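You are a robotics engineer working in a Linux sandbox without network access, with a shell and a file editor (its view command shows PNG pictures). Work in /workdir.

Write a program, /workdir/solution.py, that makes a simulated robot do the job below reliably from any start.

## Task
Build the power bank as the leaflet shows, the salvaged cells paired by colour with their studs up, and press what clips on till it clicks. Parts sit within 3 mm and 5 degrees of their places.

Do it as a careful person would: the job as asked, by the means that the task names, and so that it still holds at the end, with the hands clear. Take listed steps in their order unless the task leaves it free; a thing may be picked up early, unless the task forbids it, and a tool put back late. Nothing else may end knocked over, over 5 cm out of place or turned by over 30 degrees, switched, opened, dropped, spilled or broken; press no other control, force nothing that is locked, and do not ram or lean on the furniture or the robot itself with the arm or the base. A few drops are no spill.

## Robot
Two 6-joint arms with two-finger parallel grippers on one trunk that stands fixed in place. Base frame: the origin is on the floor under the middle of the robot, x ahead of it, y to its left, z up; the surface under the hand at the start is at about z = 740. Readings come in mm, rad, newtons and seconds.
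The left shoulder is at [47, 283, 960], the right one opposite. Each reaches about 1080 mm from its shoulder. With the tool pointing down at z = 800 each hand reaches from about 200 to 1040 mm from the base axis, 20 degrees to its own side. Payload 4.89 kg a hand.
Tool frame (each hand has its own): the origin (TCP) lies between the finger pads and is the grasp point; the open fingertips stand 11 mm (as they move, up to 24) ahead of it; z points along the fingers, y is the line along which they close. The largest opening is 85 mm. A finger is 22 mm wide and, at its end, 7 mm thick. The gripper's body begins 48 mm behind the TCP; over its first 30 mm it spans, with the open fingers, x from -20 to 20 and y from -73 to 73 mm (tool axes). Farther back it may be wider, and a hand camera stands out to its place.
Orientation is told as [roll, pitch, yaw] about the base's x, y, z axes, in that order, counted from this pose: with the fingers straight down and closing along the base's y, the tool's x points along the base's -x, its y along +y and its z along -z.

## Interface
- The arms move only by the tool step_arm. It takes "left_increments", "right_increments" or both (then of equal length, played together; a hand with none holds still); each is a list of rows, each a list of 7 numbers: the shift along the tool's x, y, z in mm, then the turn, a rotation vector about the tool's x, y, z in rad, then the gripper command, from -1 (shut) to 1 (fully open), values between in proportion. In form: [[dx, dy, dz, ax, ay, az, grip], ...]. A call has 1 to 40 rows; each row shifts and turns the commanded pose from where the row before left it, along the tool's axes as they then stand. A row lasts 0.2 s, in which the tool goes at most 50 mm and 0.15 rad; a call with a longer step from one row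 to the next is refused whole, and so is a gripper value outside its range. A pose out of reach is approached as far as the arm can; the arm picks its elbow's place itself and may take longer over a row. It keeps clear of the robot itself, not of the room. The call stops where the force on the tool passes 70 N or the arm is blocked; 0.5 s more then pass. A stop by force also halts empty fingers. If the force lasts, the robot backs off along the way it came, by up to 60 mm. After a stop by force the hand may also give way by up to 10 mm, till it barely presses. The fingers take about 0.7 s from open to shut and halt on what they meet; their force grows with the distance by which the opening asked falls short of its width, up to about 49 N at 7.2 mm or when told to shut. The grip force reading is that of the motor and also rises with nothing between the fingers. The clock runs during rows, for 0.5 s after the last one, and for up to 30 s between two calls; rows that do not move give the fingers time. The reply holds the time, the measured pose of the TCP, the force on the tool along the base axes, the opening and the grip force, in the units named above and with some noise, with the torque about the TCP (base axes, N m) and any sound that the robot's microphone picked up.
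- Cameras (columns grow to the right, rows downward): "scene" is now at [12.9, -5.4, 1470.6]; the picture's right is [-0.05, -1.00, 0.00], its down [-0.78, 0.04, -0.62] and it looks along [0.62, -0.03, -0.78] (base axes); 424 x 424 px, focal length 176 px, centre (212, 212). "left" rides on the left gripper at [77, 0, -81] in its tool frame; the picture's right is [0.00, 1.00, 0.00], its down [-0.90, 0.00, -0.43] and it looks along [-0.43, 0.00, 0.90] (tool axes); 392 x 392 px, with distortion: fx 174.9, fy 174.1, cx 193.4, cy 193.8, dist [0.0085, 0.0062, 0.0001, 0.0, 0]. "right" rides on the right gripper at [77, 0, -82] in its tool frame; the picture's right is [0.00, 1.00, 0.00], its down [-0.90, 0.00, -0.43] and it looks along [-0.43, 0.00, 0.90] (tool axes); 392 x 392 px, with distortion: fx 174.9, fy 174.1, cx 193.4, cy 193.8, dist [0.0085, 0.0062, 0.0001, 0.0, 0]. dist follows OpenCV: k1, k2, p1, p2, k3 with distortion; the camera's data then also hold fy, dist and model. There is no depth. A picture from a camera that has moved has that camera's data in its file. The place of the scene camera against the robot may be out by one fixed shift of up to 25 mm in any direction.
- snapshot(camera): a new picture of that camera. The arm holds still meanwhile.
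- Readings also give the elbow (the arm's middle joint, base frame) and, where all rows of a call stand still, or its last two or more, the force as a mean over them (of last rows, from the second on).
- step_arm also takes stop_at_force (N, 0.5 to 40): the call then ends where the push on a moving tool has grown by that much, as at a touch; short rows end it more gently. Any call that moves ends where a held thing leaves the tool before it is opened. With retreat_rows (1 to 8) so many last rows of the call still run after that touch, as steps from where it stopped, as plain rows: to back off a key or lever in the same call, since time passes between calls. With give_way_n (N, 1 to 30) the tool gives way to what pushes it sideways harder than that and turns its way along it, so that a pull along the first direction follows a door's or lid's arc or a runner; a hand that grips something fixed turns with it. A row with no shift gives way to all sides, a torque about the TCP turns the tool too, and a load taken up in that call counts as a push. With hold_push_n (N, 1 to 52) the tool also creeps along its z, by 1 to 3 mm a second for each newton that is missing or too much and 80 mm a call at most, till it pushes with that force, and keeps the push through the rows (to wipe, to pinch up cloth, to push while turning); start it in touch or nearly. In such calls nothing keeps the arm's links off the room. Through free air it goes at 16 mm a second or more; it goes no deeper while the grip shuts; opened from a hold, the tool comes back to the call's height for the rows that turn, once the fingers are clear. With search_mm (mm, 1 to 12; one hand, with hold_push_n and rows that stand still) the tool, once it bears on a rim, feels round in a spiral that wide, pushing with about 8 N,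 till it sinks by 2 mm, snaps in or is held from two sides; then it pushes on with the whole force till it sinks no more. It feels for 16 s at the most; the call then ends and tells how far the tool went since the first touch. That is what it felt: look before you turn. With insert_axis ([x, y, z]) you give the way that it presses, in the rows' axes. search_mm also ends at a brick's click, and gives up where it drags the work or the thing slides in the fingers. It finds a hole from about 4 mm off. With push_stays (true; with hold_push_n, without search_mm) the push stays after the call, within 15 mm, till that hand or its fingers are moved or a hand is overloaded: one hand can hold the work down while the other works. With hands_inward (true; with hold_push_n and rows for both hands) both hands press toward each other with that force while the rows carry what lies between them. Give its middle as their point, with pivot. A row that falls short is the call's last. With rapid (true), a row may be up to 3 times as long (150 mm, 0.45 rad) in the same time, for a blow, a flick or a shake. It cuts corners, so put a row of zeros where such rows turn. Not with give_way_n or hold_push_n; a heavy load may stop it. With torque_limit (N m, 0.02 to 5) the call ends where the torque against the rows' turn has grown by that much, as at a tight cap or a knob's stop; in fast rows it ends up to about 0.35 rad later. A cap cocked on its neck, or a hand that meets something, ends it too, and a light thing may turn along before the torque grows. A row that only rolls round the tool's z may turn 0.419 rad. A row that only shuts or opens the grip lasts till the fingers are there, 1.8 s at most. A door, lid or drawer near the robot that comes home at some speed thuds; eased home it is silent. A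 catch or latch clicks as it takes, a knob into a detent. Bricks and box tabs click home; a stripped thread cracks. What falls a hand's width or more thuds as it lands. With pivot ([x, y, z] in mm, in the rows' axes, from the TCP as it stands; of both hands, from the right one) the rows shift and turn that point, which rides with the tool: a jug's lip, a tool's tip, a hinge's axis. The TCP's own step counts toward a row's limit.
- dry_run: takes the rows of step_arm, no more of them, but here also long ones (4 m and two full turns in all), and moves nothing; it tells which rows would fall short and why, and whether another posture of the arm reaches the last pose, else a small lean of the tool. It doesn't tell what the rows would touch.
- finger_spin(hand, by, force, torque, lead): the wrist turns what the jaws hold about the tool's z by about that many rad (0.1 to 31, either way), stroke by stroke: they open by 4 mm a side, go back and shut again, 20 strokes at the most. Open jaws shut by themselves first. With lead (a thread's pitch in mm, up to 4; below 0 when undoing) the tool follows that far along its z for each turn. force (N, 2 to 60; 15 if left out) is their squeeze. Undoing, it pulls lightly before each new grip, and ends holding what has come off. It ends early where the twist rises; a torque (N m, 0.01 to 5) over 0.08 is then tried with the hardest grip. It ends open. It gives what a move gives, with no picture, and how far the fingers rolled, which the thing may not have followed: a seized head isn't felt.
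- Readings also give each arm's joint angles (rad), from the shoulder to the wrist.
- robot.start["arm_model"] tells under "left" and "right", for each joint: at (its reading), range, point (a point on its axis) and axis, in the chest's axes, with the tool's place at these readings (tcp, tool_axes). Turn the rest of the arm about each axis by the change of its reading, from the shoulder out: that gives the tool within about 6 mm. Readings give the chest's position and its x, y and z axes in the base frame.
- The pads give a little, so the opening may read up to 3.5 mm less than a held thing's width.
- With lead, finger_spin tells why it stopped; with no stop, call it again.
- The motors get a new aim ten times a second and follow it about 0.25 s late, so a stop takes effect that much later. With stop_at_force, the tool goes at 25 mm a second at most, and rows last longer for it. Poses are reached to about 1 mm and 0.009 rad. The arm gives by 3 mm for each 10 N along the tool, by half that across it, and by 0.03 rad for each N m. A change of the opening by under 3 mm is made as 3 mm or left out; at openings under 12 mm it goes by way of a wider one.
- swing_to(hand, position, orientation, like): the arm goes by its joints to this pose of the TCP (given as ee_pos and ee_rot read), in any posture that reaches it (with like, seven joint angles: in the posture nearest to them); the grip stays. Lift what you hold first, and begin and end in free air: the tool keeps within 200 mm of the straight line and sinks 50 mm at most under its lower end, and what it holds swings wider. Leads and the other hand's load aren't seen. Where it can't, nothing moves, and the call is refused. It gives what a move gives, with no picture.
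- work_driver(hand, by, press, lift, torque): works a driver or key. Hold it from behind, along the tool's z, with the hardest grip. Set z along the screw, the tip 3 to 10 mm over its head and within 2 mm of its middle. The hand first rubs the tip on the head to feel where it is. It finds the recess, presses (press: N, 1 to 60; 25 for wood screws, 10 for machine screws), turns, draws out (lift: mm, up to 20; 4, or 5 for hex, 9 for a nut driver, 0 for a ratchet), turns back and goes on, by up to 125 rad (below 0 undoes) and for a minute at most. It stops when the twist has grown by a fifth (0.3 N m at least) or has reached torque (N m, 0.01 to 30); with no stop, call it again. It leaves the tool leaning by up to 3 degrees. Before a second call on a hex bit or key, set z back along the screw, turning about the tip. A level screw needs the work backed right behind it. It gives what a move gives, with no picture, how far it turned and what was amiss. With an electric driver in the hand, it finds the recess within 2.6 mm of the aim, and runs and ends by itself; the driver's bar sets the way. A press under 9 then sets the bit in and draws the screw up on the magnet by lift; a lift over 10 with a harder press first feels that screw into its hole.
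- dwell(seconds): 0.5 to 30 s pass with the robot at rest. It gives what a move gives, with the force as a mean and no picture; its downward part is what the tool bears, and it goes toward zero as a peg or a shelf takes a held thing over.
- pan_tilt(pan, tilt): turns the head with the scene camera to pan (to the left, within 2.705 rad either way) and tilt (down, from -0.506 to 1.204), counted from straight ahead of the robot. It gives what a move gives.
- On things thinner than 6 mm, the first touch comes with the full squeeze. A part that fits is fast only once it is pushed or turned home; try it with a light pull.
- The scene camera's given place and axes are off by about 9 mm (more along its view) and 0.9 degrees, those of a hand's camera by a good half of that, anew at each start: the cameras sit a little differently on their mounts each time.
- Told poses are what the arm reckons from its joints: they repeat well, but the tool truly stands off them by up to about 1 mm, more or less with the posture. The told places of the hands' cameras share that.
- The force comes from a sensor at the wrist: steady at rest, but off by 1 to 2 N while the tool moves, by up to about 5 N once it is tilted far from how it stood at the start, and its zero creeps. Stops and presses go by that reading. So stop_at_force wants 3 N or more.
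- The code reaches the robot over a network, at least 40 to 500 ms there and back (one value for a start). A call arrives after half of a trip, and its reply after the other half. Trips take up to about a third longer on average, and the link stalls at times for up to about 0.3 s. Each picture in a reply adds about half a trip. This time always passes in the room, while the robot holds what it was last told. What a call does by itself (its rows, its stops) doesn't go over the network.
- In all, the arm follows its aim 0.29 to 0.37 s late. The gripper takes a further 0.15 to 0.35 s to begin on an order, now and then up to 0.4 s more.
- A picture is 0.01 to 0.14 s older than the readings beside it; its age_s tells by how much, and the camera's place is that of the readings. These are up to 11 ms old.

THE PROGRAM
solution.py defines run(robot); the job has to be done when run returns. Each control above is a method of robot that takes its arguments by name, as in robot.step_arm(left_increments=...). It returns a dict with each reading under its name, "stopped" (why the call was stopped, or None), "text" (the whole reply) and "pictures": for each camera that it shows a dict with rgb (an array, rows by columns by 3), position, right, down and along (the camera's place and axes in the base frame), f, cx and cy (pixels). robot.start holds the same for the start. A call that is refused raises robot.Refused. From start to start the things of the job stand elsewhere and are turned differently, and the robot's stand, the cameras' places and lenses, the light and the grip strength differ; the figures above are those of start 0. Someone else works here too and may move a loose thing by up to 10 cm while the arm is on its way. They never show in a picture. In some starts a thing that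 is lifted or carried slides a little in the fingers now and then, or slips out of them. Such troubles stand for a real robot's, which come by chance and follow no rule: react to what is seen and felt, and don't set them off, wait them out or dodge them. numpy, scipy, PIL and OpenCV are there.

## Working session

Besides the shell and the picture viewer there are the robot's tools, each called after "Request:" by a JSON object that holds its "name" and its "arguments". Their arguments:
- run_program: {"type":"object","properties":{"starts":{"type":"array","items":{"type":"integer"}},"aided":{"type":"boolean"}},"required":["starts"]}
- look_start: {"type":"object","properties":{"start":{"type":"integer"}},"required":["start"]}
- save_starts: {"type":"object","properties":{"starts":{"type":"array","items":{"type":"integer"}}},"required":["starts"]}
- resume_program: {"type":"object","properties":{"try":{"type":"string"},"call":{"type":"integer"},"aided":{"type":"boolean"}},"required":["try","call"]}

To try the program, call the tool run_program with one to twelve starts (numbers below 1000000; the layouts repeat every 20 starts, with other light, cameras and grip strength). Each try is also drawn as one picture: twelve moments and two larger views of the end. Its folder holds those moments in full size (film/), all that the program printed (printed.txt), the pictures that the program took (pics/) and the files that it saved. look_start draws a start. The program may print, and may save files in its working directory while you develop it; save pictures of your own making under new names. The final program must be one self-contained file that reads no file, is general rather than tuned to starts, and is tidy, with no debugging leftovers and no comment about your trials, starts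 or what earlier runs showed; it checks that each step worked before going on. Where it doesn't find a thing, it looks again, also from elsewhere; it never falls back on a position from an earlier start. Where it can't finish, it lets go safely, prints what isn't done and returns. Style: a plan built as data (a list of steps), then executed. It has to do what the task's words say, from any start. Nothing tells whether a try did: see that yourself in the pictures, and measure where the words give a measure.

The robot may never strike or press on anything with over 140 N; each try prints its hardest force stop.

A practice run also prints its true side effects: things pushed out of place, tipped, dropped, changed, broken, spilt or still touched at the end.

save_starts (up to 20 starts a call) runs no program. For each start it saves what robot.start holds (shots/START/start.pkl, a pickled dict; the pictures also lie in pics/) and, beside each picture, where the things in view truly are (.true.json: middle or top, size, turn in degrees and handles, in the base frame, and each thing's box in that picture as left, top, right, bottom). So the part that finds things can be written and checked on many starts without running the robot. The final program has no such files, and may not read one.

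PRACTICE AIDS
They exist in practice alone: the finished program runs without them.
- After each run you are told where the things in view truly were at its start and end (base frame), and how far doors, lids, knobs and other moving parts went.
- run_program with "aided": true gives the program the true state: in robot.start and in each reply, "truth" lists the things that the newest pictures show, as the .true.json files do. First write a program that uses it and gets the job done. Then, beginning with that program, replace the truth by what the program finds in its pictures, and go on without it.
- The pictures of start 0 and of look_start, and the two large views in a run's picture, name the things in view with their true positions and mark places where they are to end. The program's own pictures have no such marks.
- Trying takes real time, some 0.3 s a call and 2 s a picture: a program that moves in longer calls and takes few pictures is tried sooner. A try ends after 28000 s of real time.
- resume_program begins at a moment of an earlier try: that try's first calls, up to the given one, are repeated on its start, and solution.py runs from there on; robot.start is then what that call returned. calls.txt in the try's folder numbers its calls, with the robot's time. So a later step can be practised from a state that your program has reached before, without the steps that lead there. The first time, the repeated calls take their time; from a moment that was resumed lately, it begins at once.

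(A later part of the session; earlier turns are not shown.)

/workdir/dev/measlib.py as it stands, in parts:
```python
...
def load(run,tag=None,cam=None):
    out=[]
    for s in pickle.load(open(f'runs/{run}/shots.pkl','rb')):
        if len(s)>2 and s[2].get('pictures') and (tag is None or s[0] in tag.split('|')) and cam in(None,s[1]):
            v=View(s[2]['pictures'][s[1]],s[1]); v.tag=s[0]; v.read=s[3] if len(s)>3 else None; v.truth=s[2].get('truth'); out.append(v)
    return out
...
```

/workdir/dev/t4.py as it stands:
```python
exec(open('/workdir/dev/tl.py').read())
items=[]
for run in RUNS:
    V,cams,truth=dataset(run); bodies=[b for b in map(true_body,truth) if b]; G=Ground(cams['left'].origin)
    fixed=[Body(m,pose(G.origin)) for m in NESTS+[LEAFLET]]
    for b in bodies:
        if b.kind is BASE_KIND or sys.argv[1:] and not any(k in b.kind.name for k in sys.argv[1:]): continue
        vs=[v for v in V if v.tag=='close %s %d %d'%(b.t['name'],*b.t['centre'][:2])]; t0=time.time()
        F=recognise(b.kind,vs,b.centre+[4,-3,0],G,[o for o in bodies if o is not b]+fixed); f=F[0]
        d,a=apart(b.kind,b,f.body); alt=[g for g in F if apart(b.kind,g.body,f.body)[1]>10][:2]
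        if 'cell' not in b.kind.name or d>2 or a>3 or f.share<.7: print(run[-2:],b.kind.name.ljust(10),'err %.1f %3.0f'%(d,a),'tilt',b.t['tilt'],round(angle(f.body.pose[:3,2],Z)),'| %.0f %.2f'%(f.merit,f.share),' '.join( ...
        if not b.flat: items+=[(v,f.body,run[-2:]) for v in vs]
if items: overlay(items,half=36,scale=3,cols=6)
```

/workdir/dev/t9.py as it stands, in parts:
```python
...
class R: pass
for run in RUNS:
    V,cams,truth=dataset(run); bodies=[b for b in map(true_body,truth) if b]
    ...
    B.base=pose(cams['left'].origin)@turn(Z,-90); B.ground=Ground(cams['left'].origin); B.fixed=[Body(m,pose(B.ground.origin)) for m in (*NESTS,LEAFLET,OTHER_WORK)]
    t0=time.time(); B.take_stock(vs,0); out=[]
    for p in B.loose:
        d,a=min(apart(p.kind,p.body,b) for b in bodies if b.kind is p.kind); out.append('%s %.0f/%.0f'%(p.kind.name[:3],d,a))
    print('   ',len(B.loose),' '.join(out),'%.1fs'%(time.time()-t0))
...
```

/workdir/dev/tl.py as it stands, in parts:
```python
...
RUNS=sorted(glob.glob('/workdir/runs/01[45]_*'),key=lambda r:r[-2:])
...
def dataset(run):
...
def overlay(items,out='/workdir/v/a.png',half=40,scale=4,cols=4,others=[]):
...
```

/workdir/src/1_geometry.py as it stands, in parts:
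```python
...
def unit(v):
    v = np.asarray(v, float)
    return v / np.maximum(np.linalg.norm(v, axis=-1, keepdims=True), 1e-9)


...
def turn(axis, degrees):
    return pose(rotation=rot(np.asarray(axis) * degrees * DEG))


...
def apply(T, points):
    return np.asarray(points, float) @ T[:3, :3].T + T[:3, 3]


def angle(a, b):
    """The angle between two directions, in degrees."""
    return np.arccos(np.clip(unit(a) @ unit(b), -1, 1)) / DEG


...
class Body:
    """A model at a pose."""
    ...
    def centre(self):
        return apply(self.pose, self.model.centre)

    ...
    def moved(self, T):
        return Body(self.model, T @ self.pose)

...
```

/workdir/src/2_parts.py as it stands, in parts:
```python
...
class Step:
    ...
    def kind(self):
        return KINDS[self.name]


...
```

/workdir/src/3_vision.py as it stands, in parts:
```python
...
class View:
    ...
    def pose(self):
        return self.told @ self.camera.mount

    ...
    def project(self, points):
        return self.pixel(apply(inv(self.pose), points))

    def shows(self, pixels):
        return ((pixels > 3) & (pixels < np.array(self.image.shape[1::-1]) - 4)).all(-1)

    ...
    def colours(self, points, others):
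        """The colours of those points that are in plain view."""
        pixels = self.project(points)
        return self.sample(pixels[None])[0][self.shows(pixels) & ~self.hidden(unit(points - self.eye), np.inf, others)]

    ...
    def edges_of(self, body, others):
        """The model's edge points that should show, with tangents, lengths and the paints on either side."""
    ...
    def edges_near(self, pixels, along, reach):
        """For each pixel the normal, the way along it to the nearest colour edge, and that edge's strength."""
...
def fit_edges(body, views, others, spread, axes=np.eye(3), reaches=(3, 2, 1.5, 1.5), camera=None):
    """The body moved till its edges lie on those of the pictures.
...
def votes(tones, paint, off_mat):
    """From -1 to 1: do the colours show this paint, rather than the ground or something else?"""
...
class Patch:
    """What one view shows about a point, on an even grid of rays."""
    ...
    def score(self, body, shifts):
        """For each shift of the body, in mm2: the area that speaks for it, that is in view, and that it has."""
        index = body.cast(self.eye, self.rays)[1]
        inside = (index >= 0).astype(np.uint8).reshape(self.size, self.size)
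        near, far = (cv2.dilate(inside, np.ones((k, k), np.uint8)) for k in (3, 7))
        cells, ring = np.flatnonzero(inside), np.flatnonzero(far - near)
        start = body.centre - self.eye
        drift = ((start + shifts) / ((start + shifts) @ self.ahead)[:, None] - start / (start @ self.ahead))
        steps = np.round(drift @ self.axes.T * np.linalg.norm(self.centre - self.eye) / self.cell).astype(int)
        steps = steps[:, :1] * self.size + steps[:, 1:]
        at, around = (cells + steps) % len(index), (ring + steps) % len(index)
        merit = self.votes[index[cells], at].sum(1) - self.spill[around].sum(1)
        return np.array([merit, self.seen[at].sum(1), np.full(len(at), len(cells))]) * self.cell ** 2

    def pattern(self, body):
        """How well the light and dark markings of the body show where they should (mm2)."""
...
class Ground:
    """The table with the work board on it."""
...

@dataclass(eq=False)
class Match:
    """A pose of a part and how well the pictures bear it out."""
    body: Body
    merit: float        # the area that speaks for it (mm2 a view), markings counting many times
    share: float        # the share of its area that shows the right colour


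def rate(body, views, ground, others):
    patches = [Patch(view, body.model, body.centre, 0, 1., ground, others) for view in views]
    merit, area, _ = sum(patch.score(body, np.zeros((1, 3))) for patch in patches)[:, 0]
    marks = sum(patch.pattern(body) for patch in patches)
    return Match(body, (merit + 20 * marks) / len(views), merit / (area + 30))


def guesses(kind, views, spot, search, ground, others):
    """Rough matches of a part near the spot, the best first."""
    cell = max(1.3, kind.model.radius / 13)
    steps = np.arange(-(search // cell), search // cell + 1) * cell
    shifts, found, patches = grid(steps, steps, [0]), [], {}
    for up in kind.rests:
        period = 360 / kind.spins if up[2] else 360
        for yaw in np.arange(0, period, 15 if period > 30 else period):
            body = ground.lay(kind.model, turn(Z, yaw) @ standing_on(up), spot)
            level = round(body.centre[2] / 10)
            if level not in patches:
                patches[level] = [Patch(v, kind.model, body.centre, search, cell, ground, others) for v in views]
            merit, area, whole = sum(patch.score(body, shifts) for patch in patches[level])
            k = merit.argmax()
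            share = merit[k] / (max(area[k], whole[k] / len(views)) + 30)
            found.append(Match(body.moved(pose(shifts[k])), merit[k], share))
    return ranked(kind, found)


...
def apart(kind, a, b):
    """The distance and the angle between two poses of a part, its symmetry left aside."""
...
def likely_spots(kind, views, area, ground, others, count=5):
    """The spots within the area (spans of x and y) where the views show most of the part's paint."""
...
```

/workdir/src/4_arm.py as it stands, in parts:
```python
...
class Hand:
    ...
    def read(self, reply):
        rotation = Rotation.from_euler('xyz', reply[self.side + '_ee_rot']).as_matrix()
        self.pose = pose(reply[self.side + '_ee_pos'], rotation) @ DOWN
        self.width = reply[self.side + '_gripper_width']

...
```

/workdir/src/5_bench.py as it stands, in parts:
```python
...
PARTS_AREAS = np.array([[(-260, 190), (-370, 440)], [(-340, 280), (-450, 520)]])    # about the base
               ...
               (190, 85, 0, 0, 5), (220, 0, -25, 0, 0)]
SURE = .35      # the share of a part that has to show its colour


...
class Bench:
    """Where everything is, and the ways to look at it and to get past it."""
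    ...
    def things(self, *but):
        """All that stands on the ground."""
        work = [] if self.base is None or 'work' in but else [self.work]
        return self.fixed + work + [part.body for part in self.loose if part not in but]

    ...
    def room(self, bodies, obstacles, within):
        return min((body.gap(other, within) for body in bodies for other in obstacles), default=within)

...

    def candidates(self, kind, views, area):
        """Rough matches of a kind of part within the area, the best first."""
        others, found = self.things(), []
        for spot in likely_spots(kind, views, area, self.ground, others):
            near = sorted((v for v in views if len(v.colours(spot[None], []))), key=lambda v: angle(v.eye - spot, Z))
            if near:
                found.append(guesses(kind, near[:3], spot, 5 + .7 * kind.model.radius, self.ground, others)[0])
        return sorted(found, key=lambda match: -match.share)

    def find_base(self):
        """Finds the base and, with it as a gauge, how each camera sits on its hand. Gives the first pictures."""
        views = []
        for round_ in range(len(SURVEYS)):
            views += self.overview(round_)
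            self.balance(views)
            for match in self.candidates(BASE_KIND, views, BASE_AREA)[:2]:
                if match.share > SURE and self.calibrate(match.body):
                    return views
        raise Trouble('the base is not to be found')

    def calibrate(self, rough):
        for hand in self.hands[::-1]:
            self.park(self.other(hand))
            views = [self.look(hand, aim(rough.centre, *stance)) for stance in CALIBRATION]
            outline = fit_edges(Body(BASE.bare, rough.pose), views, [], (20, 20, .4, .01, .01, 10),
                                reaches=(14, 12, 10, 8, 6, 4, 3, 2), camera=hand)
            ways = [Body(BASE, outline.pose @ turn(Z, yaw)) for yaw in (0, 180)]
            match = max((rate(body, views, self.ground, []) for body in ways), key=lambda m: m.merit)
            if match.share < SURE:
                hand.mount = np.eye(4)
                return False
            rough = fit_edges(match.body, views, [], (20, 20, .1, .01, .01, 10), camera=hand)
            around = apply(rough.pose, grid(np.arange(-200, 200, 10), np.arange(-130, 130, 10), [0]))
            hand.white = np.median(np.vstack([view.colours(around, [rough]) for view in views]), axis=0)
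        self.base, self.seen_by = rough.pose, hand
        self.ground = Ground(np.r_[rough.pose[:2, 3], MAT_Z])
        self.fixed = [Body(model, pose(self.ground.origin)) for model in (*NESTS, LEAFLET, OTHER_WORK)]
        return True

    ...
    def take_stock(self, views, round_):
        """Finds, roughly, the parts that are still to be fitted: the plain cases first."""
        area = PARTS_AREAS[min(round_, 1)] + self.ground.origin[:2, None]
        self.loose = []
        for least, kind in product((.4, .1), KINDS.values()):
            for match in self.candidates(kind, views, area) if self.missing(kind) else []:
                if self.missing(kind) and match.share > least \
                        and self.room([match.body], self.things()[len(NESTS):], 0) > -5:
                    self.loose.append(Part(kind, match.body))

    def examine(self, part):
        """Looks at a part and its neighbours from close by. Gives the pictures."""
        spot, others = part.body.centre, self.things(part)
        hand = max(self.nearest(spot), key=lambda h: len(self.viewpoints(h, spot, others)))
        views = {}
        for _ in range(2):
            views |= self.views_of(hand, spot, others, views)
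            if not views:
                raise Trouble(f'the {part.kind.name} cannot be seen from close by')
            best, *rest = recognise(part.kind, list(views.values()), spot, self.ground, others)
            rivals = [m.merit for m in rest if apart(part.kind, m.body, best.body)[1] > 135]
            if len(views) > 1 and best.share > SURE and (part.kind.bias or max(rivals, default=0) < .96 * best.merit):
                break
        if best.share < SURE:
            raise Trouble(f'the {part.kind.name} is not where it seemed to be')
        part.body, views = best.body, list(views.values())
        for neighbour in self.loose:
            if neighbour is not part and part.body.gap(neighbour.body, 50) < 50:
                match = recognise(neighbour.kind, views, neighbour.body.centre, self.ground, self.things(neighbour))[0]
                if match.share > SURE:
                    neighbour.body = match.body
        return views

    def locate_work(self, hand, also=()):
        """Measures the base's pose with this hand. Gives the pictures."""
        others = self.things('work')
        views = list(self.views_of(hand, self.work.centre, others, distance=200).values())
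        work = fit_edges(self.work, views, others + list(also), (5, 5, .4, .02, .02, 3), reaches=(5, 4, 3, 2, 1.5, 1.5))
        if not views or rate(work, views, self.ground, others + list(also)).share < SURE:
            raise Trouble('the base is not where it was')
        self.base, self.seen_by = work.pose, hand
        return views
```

```bash
cd /workdir && python3 - <<'E'
v=open('src/3_vision.py').read()
v=v.replace("merit = self.votes[index[cells], at].sum(1) - self.spill[around].sum(1)","merit = self.votes[index[cells], at].sum(1) - self.spill[around].mean(1) * len(cells) * 1.5")
open('src/3_vision.py','w').write(v)
b=open('src/5_bench.py').read()
b=b.replace("""            near = sorted((v for v in views if len(v.colours(spot[None], []))), key=lambda v: angle(v.eye - spot, Z))
""","""            near = [v for v in views if len(v.colours(spot[None], self.fixed[len(NESTS):]))]
            near.sort(key=lambda v: np.linalg.norm(v.eye - spot) + 5 * abs(angle(v.eye - spot, Z) - 30))
""")
open('src/5_bench.py','w').write(b)
t=open('dev/t9.py').read().replace("take_stock(vs,0)","take_stock(vs+[v for v in V if v.tag=='base'][::int(sys.argv[1])],0)")
open('dev/t9.py','w').write(t)
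E
python3 dev/t9.py 1 2>&1 | sed 's/np.float64//g;s/array//g' | grep cov & python3 dev/t4.py cover lens plate button display board handle fuse| sort -k2,2 -s | awk '{print $1,$2,$4,$5,$10,$11,$13,$14}' | paste - - - -; wait
```

```text
21 board 0.6 0 2539 0.90 1464 (179)	22 board 0.4 0 2437 0.86 1839 (179)	23 board 2.3 1 2277 0.81 1315 (179)	27 board 1.7 180 1900 0.64 1197 (179)
30 board 1.7 0 2419 0.84 1389 (179)	33 board 1.4 80 840 0.15 345 (177)	36 board 1.2 0 2491 0.87 1419 (179)	38 board 0.9 0 2466 0.86 1709 (179)
21 button 1.1 0 173 0.89 161 (179)	22 button 1.3 0 134 0.69 153 (89)	23 button 1.3 0 152 0.79 155 (89)	27 button 0.7 0 159 0.81 156 (89)
30 button 1.7 0 151 0.78 155 (89)	33 button 0.8 0 151 0.78 150 (90)	36 button 0.9 0 152 0.79 159 (90)	38 button 0.8 0 116 0.60 124 (89)
21 cover 1.0 0 9121 0.75 9049 (179)	22 cover 2.0 1 11113 0.92 10733 (179)	23 cover 1.3 0 11193 0.93 11181 (179)	27 cover 1.7 0 10011 0.79 9572 (179)
30 cover 2.0 0 11244 0.92 11046 (179)	33 cover 1.1 1 10974 0.90 10433 (179)	36 cover 1.2 0 11629 0.95 11590 (179)	38 cover 1.6 1 11580 0.95 11513 (179)
21 display 0.4 0 691 0.73 429 (179)	22 display 1.2 0 737 0.73 489 (179)	23 display 1.5 0 735 0.70 465 (179)	27 display 0.9 0 827 0.80 517 (179)
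30 display 0.7 1 898 0.80 574 (179)	33 display 0.9 0 880 0.67 611 (179)	36 display 0.6 0 996 0.80 626 (179)	38 display 0.5 1 591 0.51 293 (179)
21 fuse 1.7 25 310 0.58 226 (179)	22 fuse 1.4 17 298 0.54 216 (179)	23 fuse 1.6 1 358 0.63 276 (179)	27 fuse 0.9 1 328 0.59 228 (179)
30 fuse 2.5 180 235 0.46 207 (90)	33 fuse 1.1 0 276 0.46 188 (179)	36 fuse 1.1 0 352 0.62 272 (179)	38 fuse 1.1 0 347 0.59 256 (179)
21 handle 0.6 0 1278 0.82 -664 (179)	22 handle 1.3 0 1176 0.76 -754 (179)	23 handle 1.4 0 1276 0.82 -747 (179)	27 handle 1.0 0 1252 0.82 -487 (179)
30 handle 0.7 0 1248 0.84 666 (89)	33 handle 0.7 1 1316 0.85 -658 (179)	36 handle 1.1 0 1234 0.80 -731 (179)	38 handle 0.5 0 1257 0.81 -624 (179)
21 lens 1.0 22 188 0.51 225 (86)	22 lens 0.9 0 228 0.63 260 (179)	23 lens 1.7 0 158 0.44 195 (89)	27 lens 0.9 0 221 0.61 245 (179)
30 lens 0.5 0 208 0.57 207 (90)	33 lens 0.8 0 299 0.82 281 (179)	36 lens 0.5 35 160 0.44 181 (87)	38 lens 0.6 0 235 0.65 263 (89)
21 plate 0.9 0 3125 0.84 2848 (179)	22 plate 1.7 0 2883 0.77 2595 (179)	23 plate 1.4 7 818 0.21 353 (179)	27 plate 1.0 0 3067 0.81 2820 (179)
30 plate 1.9 0 3069 0.81 2814 (179)	33 plate 1.8 0 2671 0.71 2345 (179)	36 plate 1.4 0 2895 0.78 2595 (179)	38 plate 0.6 0 2542 0.67 2222 (179)
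    14 cov 7/2 pla 4/7 gre 2/0 gre 5/0 pin 3/0 blu 2/0 blu 4/0 boa 1/180 han 1/3 dis 1/8 fus 4/180 but 1/0 len 3/0 pin 2/0 34.1s
    14 cov 5/8 pla 5/0 gre 2/0 pin 1/0 pin 2/0 blu 1/0 blu 3/0 boa 1/3 han 2/2 dis 2/1 fus 5/180 but 1/0 len 443/0 gre 3/0 24.9s
    14 cov 5/1 gre 2/0 pin 0/0 blu 1/0 boa 3/4 dis 1/2 fus 2/2 but 1/0 len 2/0 pla 368/180 gre 2/0 pin 2/0 blu 2/0 han 2/5 26.9s
    12 cov 2/1 pla 4/180 gre 1/0 blu 3/0 blu 2/0 boa 4/174 dis 1/3 but 1/0 len 164/90 pin 1/0 pin 1/0 fus 2/90 28.8s
    14 cov 3/0 gre 1/0 gre 1/0 pin 1/1 pin 1/0 blu 4/0 blu 1/0 boa 1/3 han 5/0 but 1/0 len 4/0 pla 348/180 dis 1/3 fus 3/180 27.2s
    13 cov 5/180 pla 4/180 gre 0/0 pin 2/0 pin 1/0 blu 0/0 blu 1/0 dis 0/3 fus 1/6 but 2/0 len 225/90 gre 2/0 han 3/4 25.2s
    13 cov 4/180 pla 3/6 gre 1/0 pin 1/0 blu 2/0 blu 2/0 boa 3/6 han 4/6 dis 1/4 but 2/0 len 484/0 gre 2/0 fus 0/5 30.2s
    14 cov 1/180 pla 1/5 gre 1/0 gre 1/0 pin 2/0 pin 3/0 blu 1/0 blu 2/0 boa 0/0 han 0/4 dis 1/1 but 3/90 len 0/0 fus 2/180 25.8s
```

```bash
cd /workdir && python3 - <<'E'
v=open('src/3_vision.py').read()
v=v.replace("- self.spill[around].mean(1) * len(cells) * 1.5","- self.spill[around].sum(1)")
v=v.replace('''def guesses(kind''','''def outline_shown(body, views, others):
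    """The share of the body's outline along which the pictures have an edge."""
    shown, whole = 0, 1
    for view in views:
        points, tangents, lengths, sides = view.edges_of(body, others)
        if len(points):
            pixels = view.project(apply(body.pose, points))
            along = unit(view.project(apply(body.pose, points + .3 * tangents)) - pixels)
            _, way, strength = view.edges_near(pixels, along, 3)
            lengths = lengths * (sides == '').any(1) * view.shows(pixels)
            shown, whole = shown + lengths @ ((abs(way) < 1) * np.clip(strength / 6 - .5, 0, 1)), whole + lengths.sum()
    return shown / whole


def guesses(kind''')
open('src/3_vision.py','w').write(v)
E
cat > dev/t10.py <<'E'
exec(open('/workdir/dev/tl.py').read())
class R: pass
for run in RUNS[int(sys.argv[1])::2]:
    V,cams,truth=dataset(run); bodies=[b for b in map(true_body,truth) if b]
    r=R(); r.start=pickle.load(open(run+'/shots.pkl','rb'))[0][2]; B=Bench(r); vs=[v for v in V if v.tag=='survey']
    B.base=pose(cams['left'].origin)@turn(Z,-90); B.ground=Ground(cams['left'].origin); B.fixed=[Body(m,pose(B.ground.origin)) for m in (*NESTS,LEAFLET,OTHER_WORK)]
    T,F=[],[]
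    for k in KINDS.values():
        for m in B.candidates(k,vs,PARTS_AREAS[0]+B.ground.origin[:2,None]):
            if m.share<-.05: continue
            f=fit_edges(m.body,vs,B.things(),(5,5,3,3,3,8),reaches=(3,2,1.5)); o=outline_shown(f,vs,B.things()); s=rate(f,vs,B.ground,B.things()).share
            d=min(apart(k,f,b)[0] for b in bodies if b.kind is k); near=min(bodies,key=lambda b:np.linalg.norm((b.centre-f.centre)[:2]))
            (T if d<10 else F).append('%s %d/%d/%d%s'%(k.name[:3],m.share*100,s*100,o*100,'' if d<10 or np.linalg.norm((near.centre-f.centre)[:2])>60 else '@'+near.kind.name[:3]))
    print(run[-2:],'T',' '.join(T),'\n   F',' '.join(F))
E
python3 dev/t10.py 0 > /tmp/a & python3 dev/t10.py 1; wait; cat /tmp/a
```

```text
22 T cov 86/89/65 pla 72/72/71 gre 50/59/83 gre 40/0/74 pin 57/55/85 pin 56/57/90 blu 54/53/80 blu 44/51/78 boa 91/93/86 han 40/52/89 dis 20/14/89 fus 30/33/62 but 55/60/94 len 66/66/66 
   F pla 69/-47/66 pla 34/25/40@but blu 20/16/46@boa boa 71/69/53@pla boa 42/52/35@bas boa 23/-72/2 boa -3/-11/30@blu dis 29/32/62@han dis 27/19/44@han but 58/50/53@gre but 16/-42/65@gre len 57/58/49@pla len 49/50/45@pla len 48/54/38@boa len 35/39/70@han
27 T cov 86/89/97 pla 71/87/95 gre 50/54/72 gre 1/0/58 pin 59/64/74 pin 50/54/75 blu 65/65/80 blu 28/28/80 boa 59/68/56 han 52/70/93 dis 65/72/99 fus 37/28/73 but 77/75/99 len 65/64/65 
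   F pla 47/-51/23 boa 15/28/34@bas boa 7/4/39@blu boa 1/-3/33@blu dis 39/38/47@han dis 33/28/78@han but 57/51/59@gre len 58/63/67@pla len 34/35/50@boa len 30/32/70@han len 8/12/73@han
33 T cov 89/91/89 pla 82/81/90 gre 61/62/82 gre 18/24/23 pin 70/68/85 pin 53/52/56 blu 66/75/87 blu 44/54/64 han 61/87/99 han 58/87/99 dis 61/63/77 fus 25/32/85 but 71/79/99 len 77/71/67 
   F pla 65/61/55 pla 27/-62/4 blu 39/47/35@boa boa 81/86/65@pla boa 13/21/25 boa 12/28/28@bas dis 36/36/56@han dis 30/29/67@han but 66/66/55@gre but 0/0/48@gre len 37/38/65@han len 31/31/39@boa len 31/36/62@han
38 T cov 87/89/90 pla 68/79/97 gre 61/61/79 gre 46/56/81 pin 59/64/72 pin 56/67/79 blu 66/66/58 blu 53/57/73 boa 71/75/83 han 61/71/99 dis 71/54/78 fus 35/45/67 but 51/57/99 len 35/45/68 
   F pla 64/77/42 pla 18/-14/1 boa 15/23/30@bas boa 5/3/32@blu boa 2/-2/42@blu dis 30/29/53@han dis 29/26/56@han dis 26/25/69@han but 68/57/57@gre but 46/41/57@gre len 51/57/67@han len 49/52/71@han len 43/32/54@boa len 17/14/45@boa
21 T cov 83/90/91 pla 75/80/78 gre 46/46/67 gre 37/46/71 pin 61/57/57 pin 58/70/76 blu 63/56/60 blu 49/58/85 boa 96/95/78 han 67/75/96 dis 52/50/89 fus 47/43/90 but 72/76/99 len 64/74/88 
   F pla 68/80/28 pla 59/-48/41 pla 15/16/48@boa blu 21/28/38@boa boa 76/79/67@pla boa 66/72/23 boa 28/-66/0 boa 7/10/25@bas han 19/77/93@bas dis 41/34/73@han dis 33/26/51@han but 67/47/59@gre but 60/47/65@gre len 58/62/44@boa len 40/50/37@pla len 37/43/69@han len 22/27/57@han
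23 T cov 67/71/92 pla 41/52/68 gre 59/59/86 gre 39/46/76 pin 58/56/65 pin 57/63/85 blu 48/37/58 blu 45/45/81 boa 74/77/78 han 49/72/98 han 47/72/99 dis 57/36/85 fus 41/46/81 but 59/68/99 len 52/53/70 
   F pla 59/66/52 pla 39/55/28 boa 12/-13/0@bas boa -1/-14/9 dis 47/59/85@han dis 41/55/86@han but 56/49/52@gre but 55/50/52@gre len 36/40/52@pla len 24/24/59@han len 23/24/49@boa len 16/17/44@boa
30 T cov 87/87/73 pla 73/77/85 gre 47/50/77 gre 41/46/62 pin 87/87/77 pin 65/63/78 blu 54/52/65 blu 46/51/73 boa 77/82/61 boa 76/82/73 han 56/62/97 han 45/62/98 dis 46/49/89 fus 35/40/78 but 60/63/96 len 62/47/66 
   F pla 24/34/35 blu -2/-3/45@boa boa 17/21/27@bas boa 7/5/29@blu dis 41/42/60@han dis 36/40/49@han but 65/64/43@gre but 2/-19/35@gre len 43/45/64@pla len 41/44/50@boa len 28/36/56@boa
36 T cov 85/88/66 pla 75/76/85 gre 65/69/87 gre 40/48/51 pin 65/73/85 pin 54/59/78 blu 52/58/78 blu 45/48/84 boa 86/92/78 han 45/70/97 dis 61/65/99 fus 33/40/70 but 64/71/99 len 56/70/87 
   F pla 68/-66/51 pla 55/71/27 pin -1/-61/32@fus blu 31/31/54@boa boa 53/48/67@pla boa 36/-12/26 boa 10/19/30@bas dis 46/46/63@han dis 34/34/74@han but 62/54/58@gre but 0/-7/72@gre len 52/57/49@pla len 46/50/39@boa len 39/53/69@gre len 39/31/82@han
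```

```bash
cd /workdir && python3 - <<'E'
v=open('src/3_vision.py').read()
a=v.index("@dataclass(eq=False)\nclass Match"); b=v.index("def outline_shown("); c=v.index("def guesses(")
v=v[:a]+'''@dataclass(eq=False)
class Match:
    """A pose of a part and how well the pictures bear it out."""
    body: Body
    merit: float            # the area that speaks for it (mm2 a view), markings counting many times
    share: float = 0.       # the share of its area that has the right colour
    outline: float = 0.     # the share of its outline that shows as an edge

    @property
    def quality(self):
        return (self.share + 2 * self.outline) / 3

    @property
    def sure(self):
        return self.share > .15 and self.quality > .5


'''+v[b:c]+'''def rate(body, views, ground, others):
    patches = [Patch(view, body.model, body.centre, 0, 1., ground, others) for view in views]
    merit, area, whole = sum(patch.score(body, np.zeros((1, 3))) for patch in patches)[:, 0]
    marks = sum(patch.pattern(body) for patch in patches)
    return Match(body, (merit + 20 * marks) / len(views), merit / (max(area, .5 * whole / len(views)) + 30),
                 outline_shown(body, views, others))


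'''+v[c:]
v=v.replace('''            merit, area, whole = sum(patch.score(body, shifts) for patch in patches[level])
            k = merit.argmax()
            share = merit[k] / (max(area[k], whole[k] / len(views)) + 30)
            found.append(Match(body.moved(pose(shifts[k])), merit[k], share))
''','''            merit = sum(patch.score(body, shifts)[0] for patch in patches[level])
            found.append(Match(body.moved(pose(shifts[merit.argmax()])), merit.max()))
''')
open('src/3_vision.py','w').write(v)
b=open('src/5_bench.py').read()
b=b.replace("SURE = .35      # the share of a part that has to show its colour\n","")
a=b.index("    def candidates("); c=b.index("    def find_base(")
b=b[:a]+'''    def candidates(self, kind, views, area):
        """Rough matches of a kind of part within the area, the best first."""
        others, found = self.things(), []
        for spot in likely_spots(kind, views, area, self.ground, others):
            near = [v for v in views if len(v.colours(spot[None], self.fixed[len(NESTS):]))]
            near = sorted(near, key=lambda v: np.linalg.norm(v.eye - spot) + 5 * abs(angle(v.eye - spot, Z) - 30))[:3]
            for guess in guesses(kind, near, spot, 5 + .7 * kind.model.radius, self.ground, others)[:1] if near else []:
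                if guess.merit > -.1 * kind.model.radius ** 2:
                    body = fit_edges(guess.body, near, others, (5, 5, 3, 3, 3, 8), reaches=(3, 2, 1.5))
                    found.append(rate(body, near, self.ground, others))
        return sorted(found, key=lambda match: -match.quality)

'''+b[c:]
b=b.replace("if match.share > SURE and self.calibrate(match.body):","if match.share > .3 and self.calibrate(match.body):")
b=b.replace("            if match.share < SURE:\n                hand.mount","            if not match.sure:\n                hand.mount")
b=b.replace("product((.4, .1), KINDS.values())","product((.56, .3), KINDS.values())").replace("match.share > least","match.quality > least")
b=b.replace("best.share > SURE and","best.sure and").replace("if best.share < SURE:","if not best.sure:").replace("if match.share > SURE:","if match.sure:")
b=b.replace("or rate(work, views, self.ground, others + list(also)).share < SURE:","or not rate(work, views, self.ground, others + list(also)).sure:")
open('src/5_bench.py','w').write(b)
t=open('dev/t9.py').read().replace("take_stock(vs+[v for v in V if v.tag=='base'][::int(sys.argv[1])],0)","take_stock(vs,0)").replace("for run in RUNS:","for run in RUNS[int(sys.argv[1])::2]:")
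open('dev/t9.py','w').write(t)
t=open('dev/t4.py').read().replace("'| %.0f %.2f'%(f.merit,f.share)","'| %.0f %.2f/%.2f'%(f.merit,f.share,f.outline)").replace("for run in RUNS:","for run in RUNS[int(os.environ.get('K',0))::int(os.environ.get('N',1))]:")
open('dev/t4.py','w').write(t)
E
(python3 dev/t9.py 0 > /tmp/a & python3 dev/t9.py 1; wait; cat /tmp/a) | grep cov;  (K=0 N=2 python3 dev/t4.py > /tmp/a & K=1 N=2 python3 dev/t4.py; wait; cat /tmp/a) | sed 's/ cell//' | sort -k2,2 -s | awk '{print $1,$2,$5,$11}' | paste - - - - - - - -
```

```text
    14 cov 1/178 pla 1/2 gre 1/2 gre 3/1 pin 2/1 pin 2/1 blu 1/0 blu 2/0 boa 6/179 han 1/1 dis 3/2 but 1/1 len 1/3 fus 2/89 17.4s
    14 cov 2/180 pla 4/5 gre 1/0 pin 2/1 pin 2/0 blu 2/1 blu 1/1 boa 3/178 han 2/2 dis 1/3 fus 3/91 but 2/0 len 653/0 gre 1/1 17.1s
    12 cov 2/1 pla 2/178 gre 1/1 pin 1/1 blu 1/1 blu 2/1 han 1/1 dis 1/3 fus 1/1 but 1/0 len 0/1 pin 2/1 19.7s
    14 cov 2/180 pla 4/5 gre 2/1 gre 3/0 pin 1/0 pin 2/0 blu 2/0 blu 1/0 boa 2/2 han 1/1 dis 1/0 fus 1/179 but 2/0 len 464/0 14.3s
    14 cov 2/179 pla 3/2 gre 4/1 gre 1/1 pin 1/0 pin 3/1 blu 1/0 blu 0/2 boa 1/0 han 1/1 dis 1/3 fus 5/180 but 1/0 len 5/2 17.8s
    14 cov 3/179 pla 2/7 gre 2/1 gre 2/0 pin 2/0 pin 3/1 blu 2/0 boa 3/2 han 2/3 dis 2/3 fus 3/1 but 2/0 len 135/91 blu 4/3 18.0s
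    14 cov 4/3 pla 7/7 gre 2/1 gre 1/3 pin 4/4 pin 2/0 blu 2/2 blu 1/0 boa 2/1 han 3/8 dis 1/2 fus 4/180 but 1/1 len 133/90 17.6s
    14 cov 4/177 pla 2/1 gre 1/1 pin 1/0 pin 2/1 blu 1/1 blu 1/0 boa 8/176 han 2/3 dis 1/1 fus 2/2 but 2/1 len 5/2 gre 5/3 15.3s
23 blue 0 0.70/0.89	30 blue 0 0.68/0.74	36 blue 0 0.67/0.77	22 board 0 0.90/0.74	27 board 180 0.81/0.83	33 board 81 0.67/0.77	38 board 0 0.86/0.82	21 board 0 0.91/0.75
23 board 1 0.81/0.86	30 board 0 0.84/0.85	36 board 0 0.87/0.81	22 button 0 0.70/0.85	27 button 0 0.81/0.99	33 button 0 0.78/0.99	38 button 0 0.60/0.99	21 button 0 0.89/0.99
23 button 0 0.79/0.99	30 button 0 0.78/0.99	36 button 0 0.79/0.99	22 cover 1 0.92/0.96	27 cover 0 0.90/0.95	33 cover 1 0.90/1.00	38 cover 1 0.95/0.90	21 cover 0 0.90/0.92
23 cover 0 0.93/0.99	30 cover 0 0.92/0.93	36 cover 0 0.95/0.93	22 display 0 0.75/0.97	27 display 0 0.80/1.00	33 display 0 0.67/1.00	38 display 1 0.70/0.93	21 display 0 0.73/0.98
23 display 0 0.79/0.95	30 display 1 0.80/0.97	36 display 0 0.80/1.00	22 fuse 17 0.54/0.89	27 fuse 1 0.60/0.79	33 fuse 0 0.46/0.90	38 fuse 0 0.59/0.89	21 fuse 25 0.58/0.88
23 fuse 1 0.63/0.95	30 fuse 180 0.46/0.64	36 fuse 0 0.62/0.95	22 green 0 0.63/0.79	27 green 0 0.67/0.76	27 green 0 0.61/0.82	33 green 0 0.56/0.76	33 green 0 0.68/0.77
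23 green 0 0.65/0.83	30 green 0 0.64/0.70	36 green 0 0.65/0.82	22 handle 0 0.76/0.79	27 handle 0 0.82/0.83	33 handle 1 0.87/0.84	38 handle 0 0.81/0.80	21 handle 0 0.82/0.69
23 handle 0 0.82/0.71	30 handle 0 0.86/0.94	36 handle 0 0.80/0.76	22 lens 0 0.63/0.73	27 lens 0 0.61/0.93	33 lens 0 0.82/0.93	38 lens 0 0.65/0.83	21 lens 22 0.55/0.83
23 lens 0 0.44/0.83	30 lens 0 0.57/0.93	36 lens 35 0.50/0.96	22 pink 0 0.70/0.71	27 pink 0 0.69/0.77	27 pink 0 0.69/0.79	33 pink 0 0.69/0.66	21 pink 0 0.69/0.72
22 plate 0 0.77/0.53	27 plate 0 0.81/0.80	33 plate 0 0.87/0.56	38 plate 0 0.73/0.67	21 plate 0 0.84/0.75	23 plate 7 0.44/0.82	30 plate 0 0.83/0.81	36 plate 0 0.78/0.90
```

```bash
cd /workdir && sed -i 's/product((.56, .3), KINDS.values())/product((.38, .3), KINDS.values())/' src/5_bench.py && sed -i "s|out.append('%s %.0f/%.0f'%(p.kind.name\[:3\],d,a))|out.append('%s %.0f'%(p.kind.name[:3],d)+(str((p.body.centre-B.ground.origin).round())+min(bodies,key=lambda b:np.linalg.norm(b.centre-p.body.centre)).kind.name if d>15 else ''))|" dev/t9.py && (python3 dev/t9.py 0 > /tmp/a & python3 dev/t9.py 1; wait; cat /tmp/a) | grep cov
```

```text
    14 cov 1 pla 1 gre 1 gre 3 pin 2 pin 2 blu 1 blu 2 boa 6 han 1 dis 3 fus 2 but 1 len 1 16.5s
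    14 cov 2 pla 4 gre 1 gre 1 pin 2 pin 2 blu 2 blu 1 boa 3 han 2 dis 1 fus 3 but 2 len 653[149. 296.   7.]plate 16.2s
    12 cov 2 pla 2 gre 1 pin 1 pin 2 blu 1 blu 2 han 1 dis 1 fus 1 but 1 len 0 18.9s
    14 cov 2 pla 4 gre 2 gre 3 pin 1 pin 2 blu 2 blu 1 boa 2 han 1 dis 1 fus 1 but 2 len 464[132. 334.   6.]plate 14.9s
    14 cov 2 pla 3 gre 4 gre 1 pin 1 pin 3 blu 1 blu 0 boa 1 han 1 dis 1 fus 5 but 1 len 5 16.6s
    14 cov 3 pla 2 gre 2 gre 2 pin 2 pin 3 blu 2 blu 4 boa 3 han 2 dis 2 fus 3 but 2 len 135[-130. -237.   10.]display 17.5s
    14 cov 4 pla 7 gre 2 gre 1 pin 4 pin 2 blu 2 blu 1 boa 2 han 3 dis 1 fus 4 but 1 len 133[  91. -248.    9.]board 17.6s
    14 cov 4 pla 2 gre 1 gre 5 pin 1 pin 2 blu 1 blu 1 boa 8 han 2 dis 1 fus 2 but 2 len 5 15.1s
```

```bash
cd /workdir && python3 - <<'E'
v=open('src/3_vision.py').read()
v=v.replace("    return shown / whole\n","    return shown / max(whole, 4 * body.model.radius)\n").replace("shown, whole = 0, 1\n","shown, whole = 0, 0\n")
open('src/3_vision.py','w').write(v)
b=open('src/5_bench.py').read()
b=b.replace("self.things()[len(NESTS):], 0) > -5:","self.things()[len(NESTS):], 0) > -3:")
open('src/5_bench.py','w').write(b)
E
cat > dev/t11.py <<'E'
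exec(open('/workdir/dev/tl.py').read())
class R: pass
items=[]
for st in sys.argv[1].split(','):
    run=[r for r in RUNS if r.endswith(st)][0]
    V,cams,truth=dataset(run); bodies=[b for b in map(true_body,truth) if b]
    r=R(); r.start=pickle.load(open(run+'/shots.pkl','rb'))[0][2]; B=Bench(r); vs=[v for v in V if v.tag=='survey']
    B.base=pose(cams['left'].origin)@turn(Z,-90); B.ground=Ground(cams['left'].origin); B.fixed=[Body(m,pose(B.ground.origin)) for m in (*NESTS,LEAFLET,OTHER_WORK)]
    B.take_stock(vs,0); k=KINDS[sys.argv[2]]; B.loose=[p for p in B.loose if p.kind is not k]; t=[b for b in bodies if b.kind is k][0]
    C=B.candidates(k,vs,PARTS_AREAS[0]+B.ground.origin[:2,None])
    print(st,[(round(np.linalg.norm(m.body.centre-t.centre)),round(float(m.share),2),round(float(m.outline),2),round(float(B.room([m.body],B.things()[len(NESTS):],9)))) for m in C])
    for m in C[:2]: items+=[(v,m.body,st) for v in vs if len(v.colours(m.body.centre[None],[]))][:2]
overlay(items,half=20,scale=4,cols=8)
E
python3 dev/t11.py 27,38,23,30 lens
```

```text
27 [(653, 0.3, 1.0, -4), (1, 0.64, 0.66, 9), (348, 0.4, 0.44, 9), (164, 0.38, 0.44, -4)]
38 [(464, 0.08, 0.94, -4), (433, 0.06, 0.89, -4), (2, 0.45, 0.69, 9)]
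23 [(135, 0.29, 0.96, -4), (2, 0.54, 0.67, 9), (142, 0.35, 0.72, -6), (165, 0.33, 0.39, 9)]
30 [(133, 0.33, 0.78, -2), (3, 0.61, 0.53, 9), (246, 0.5, 0.31, 9)]
```

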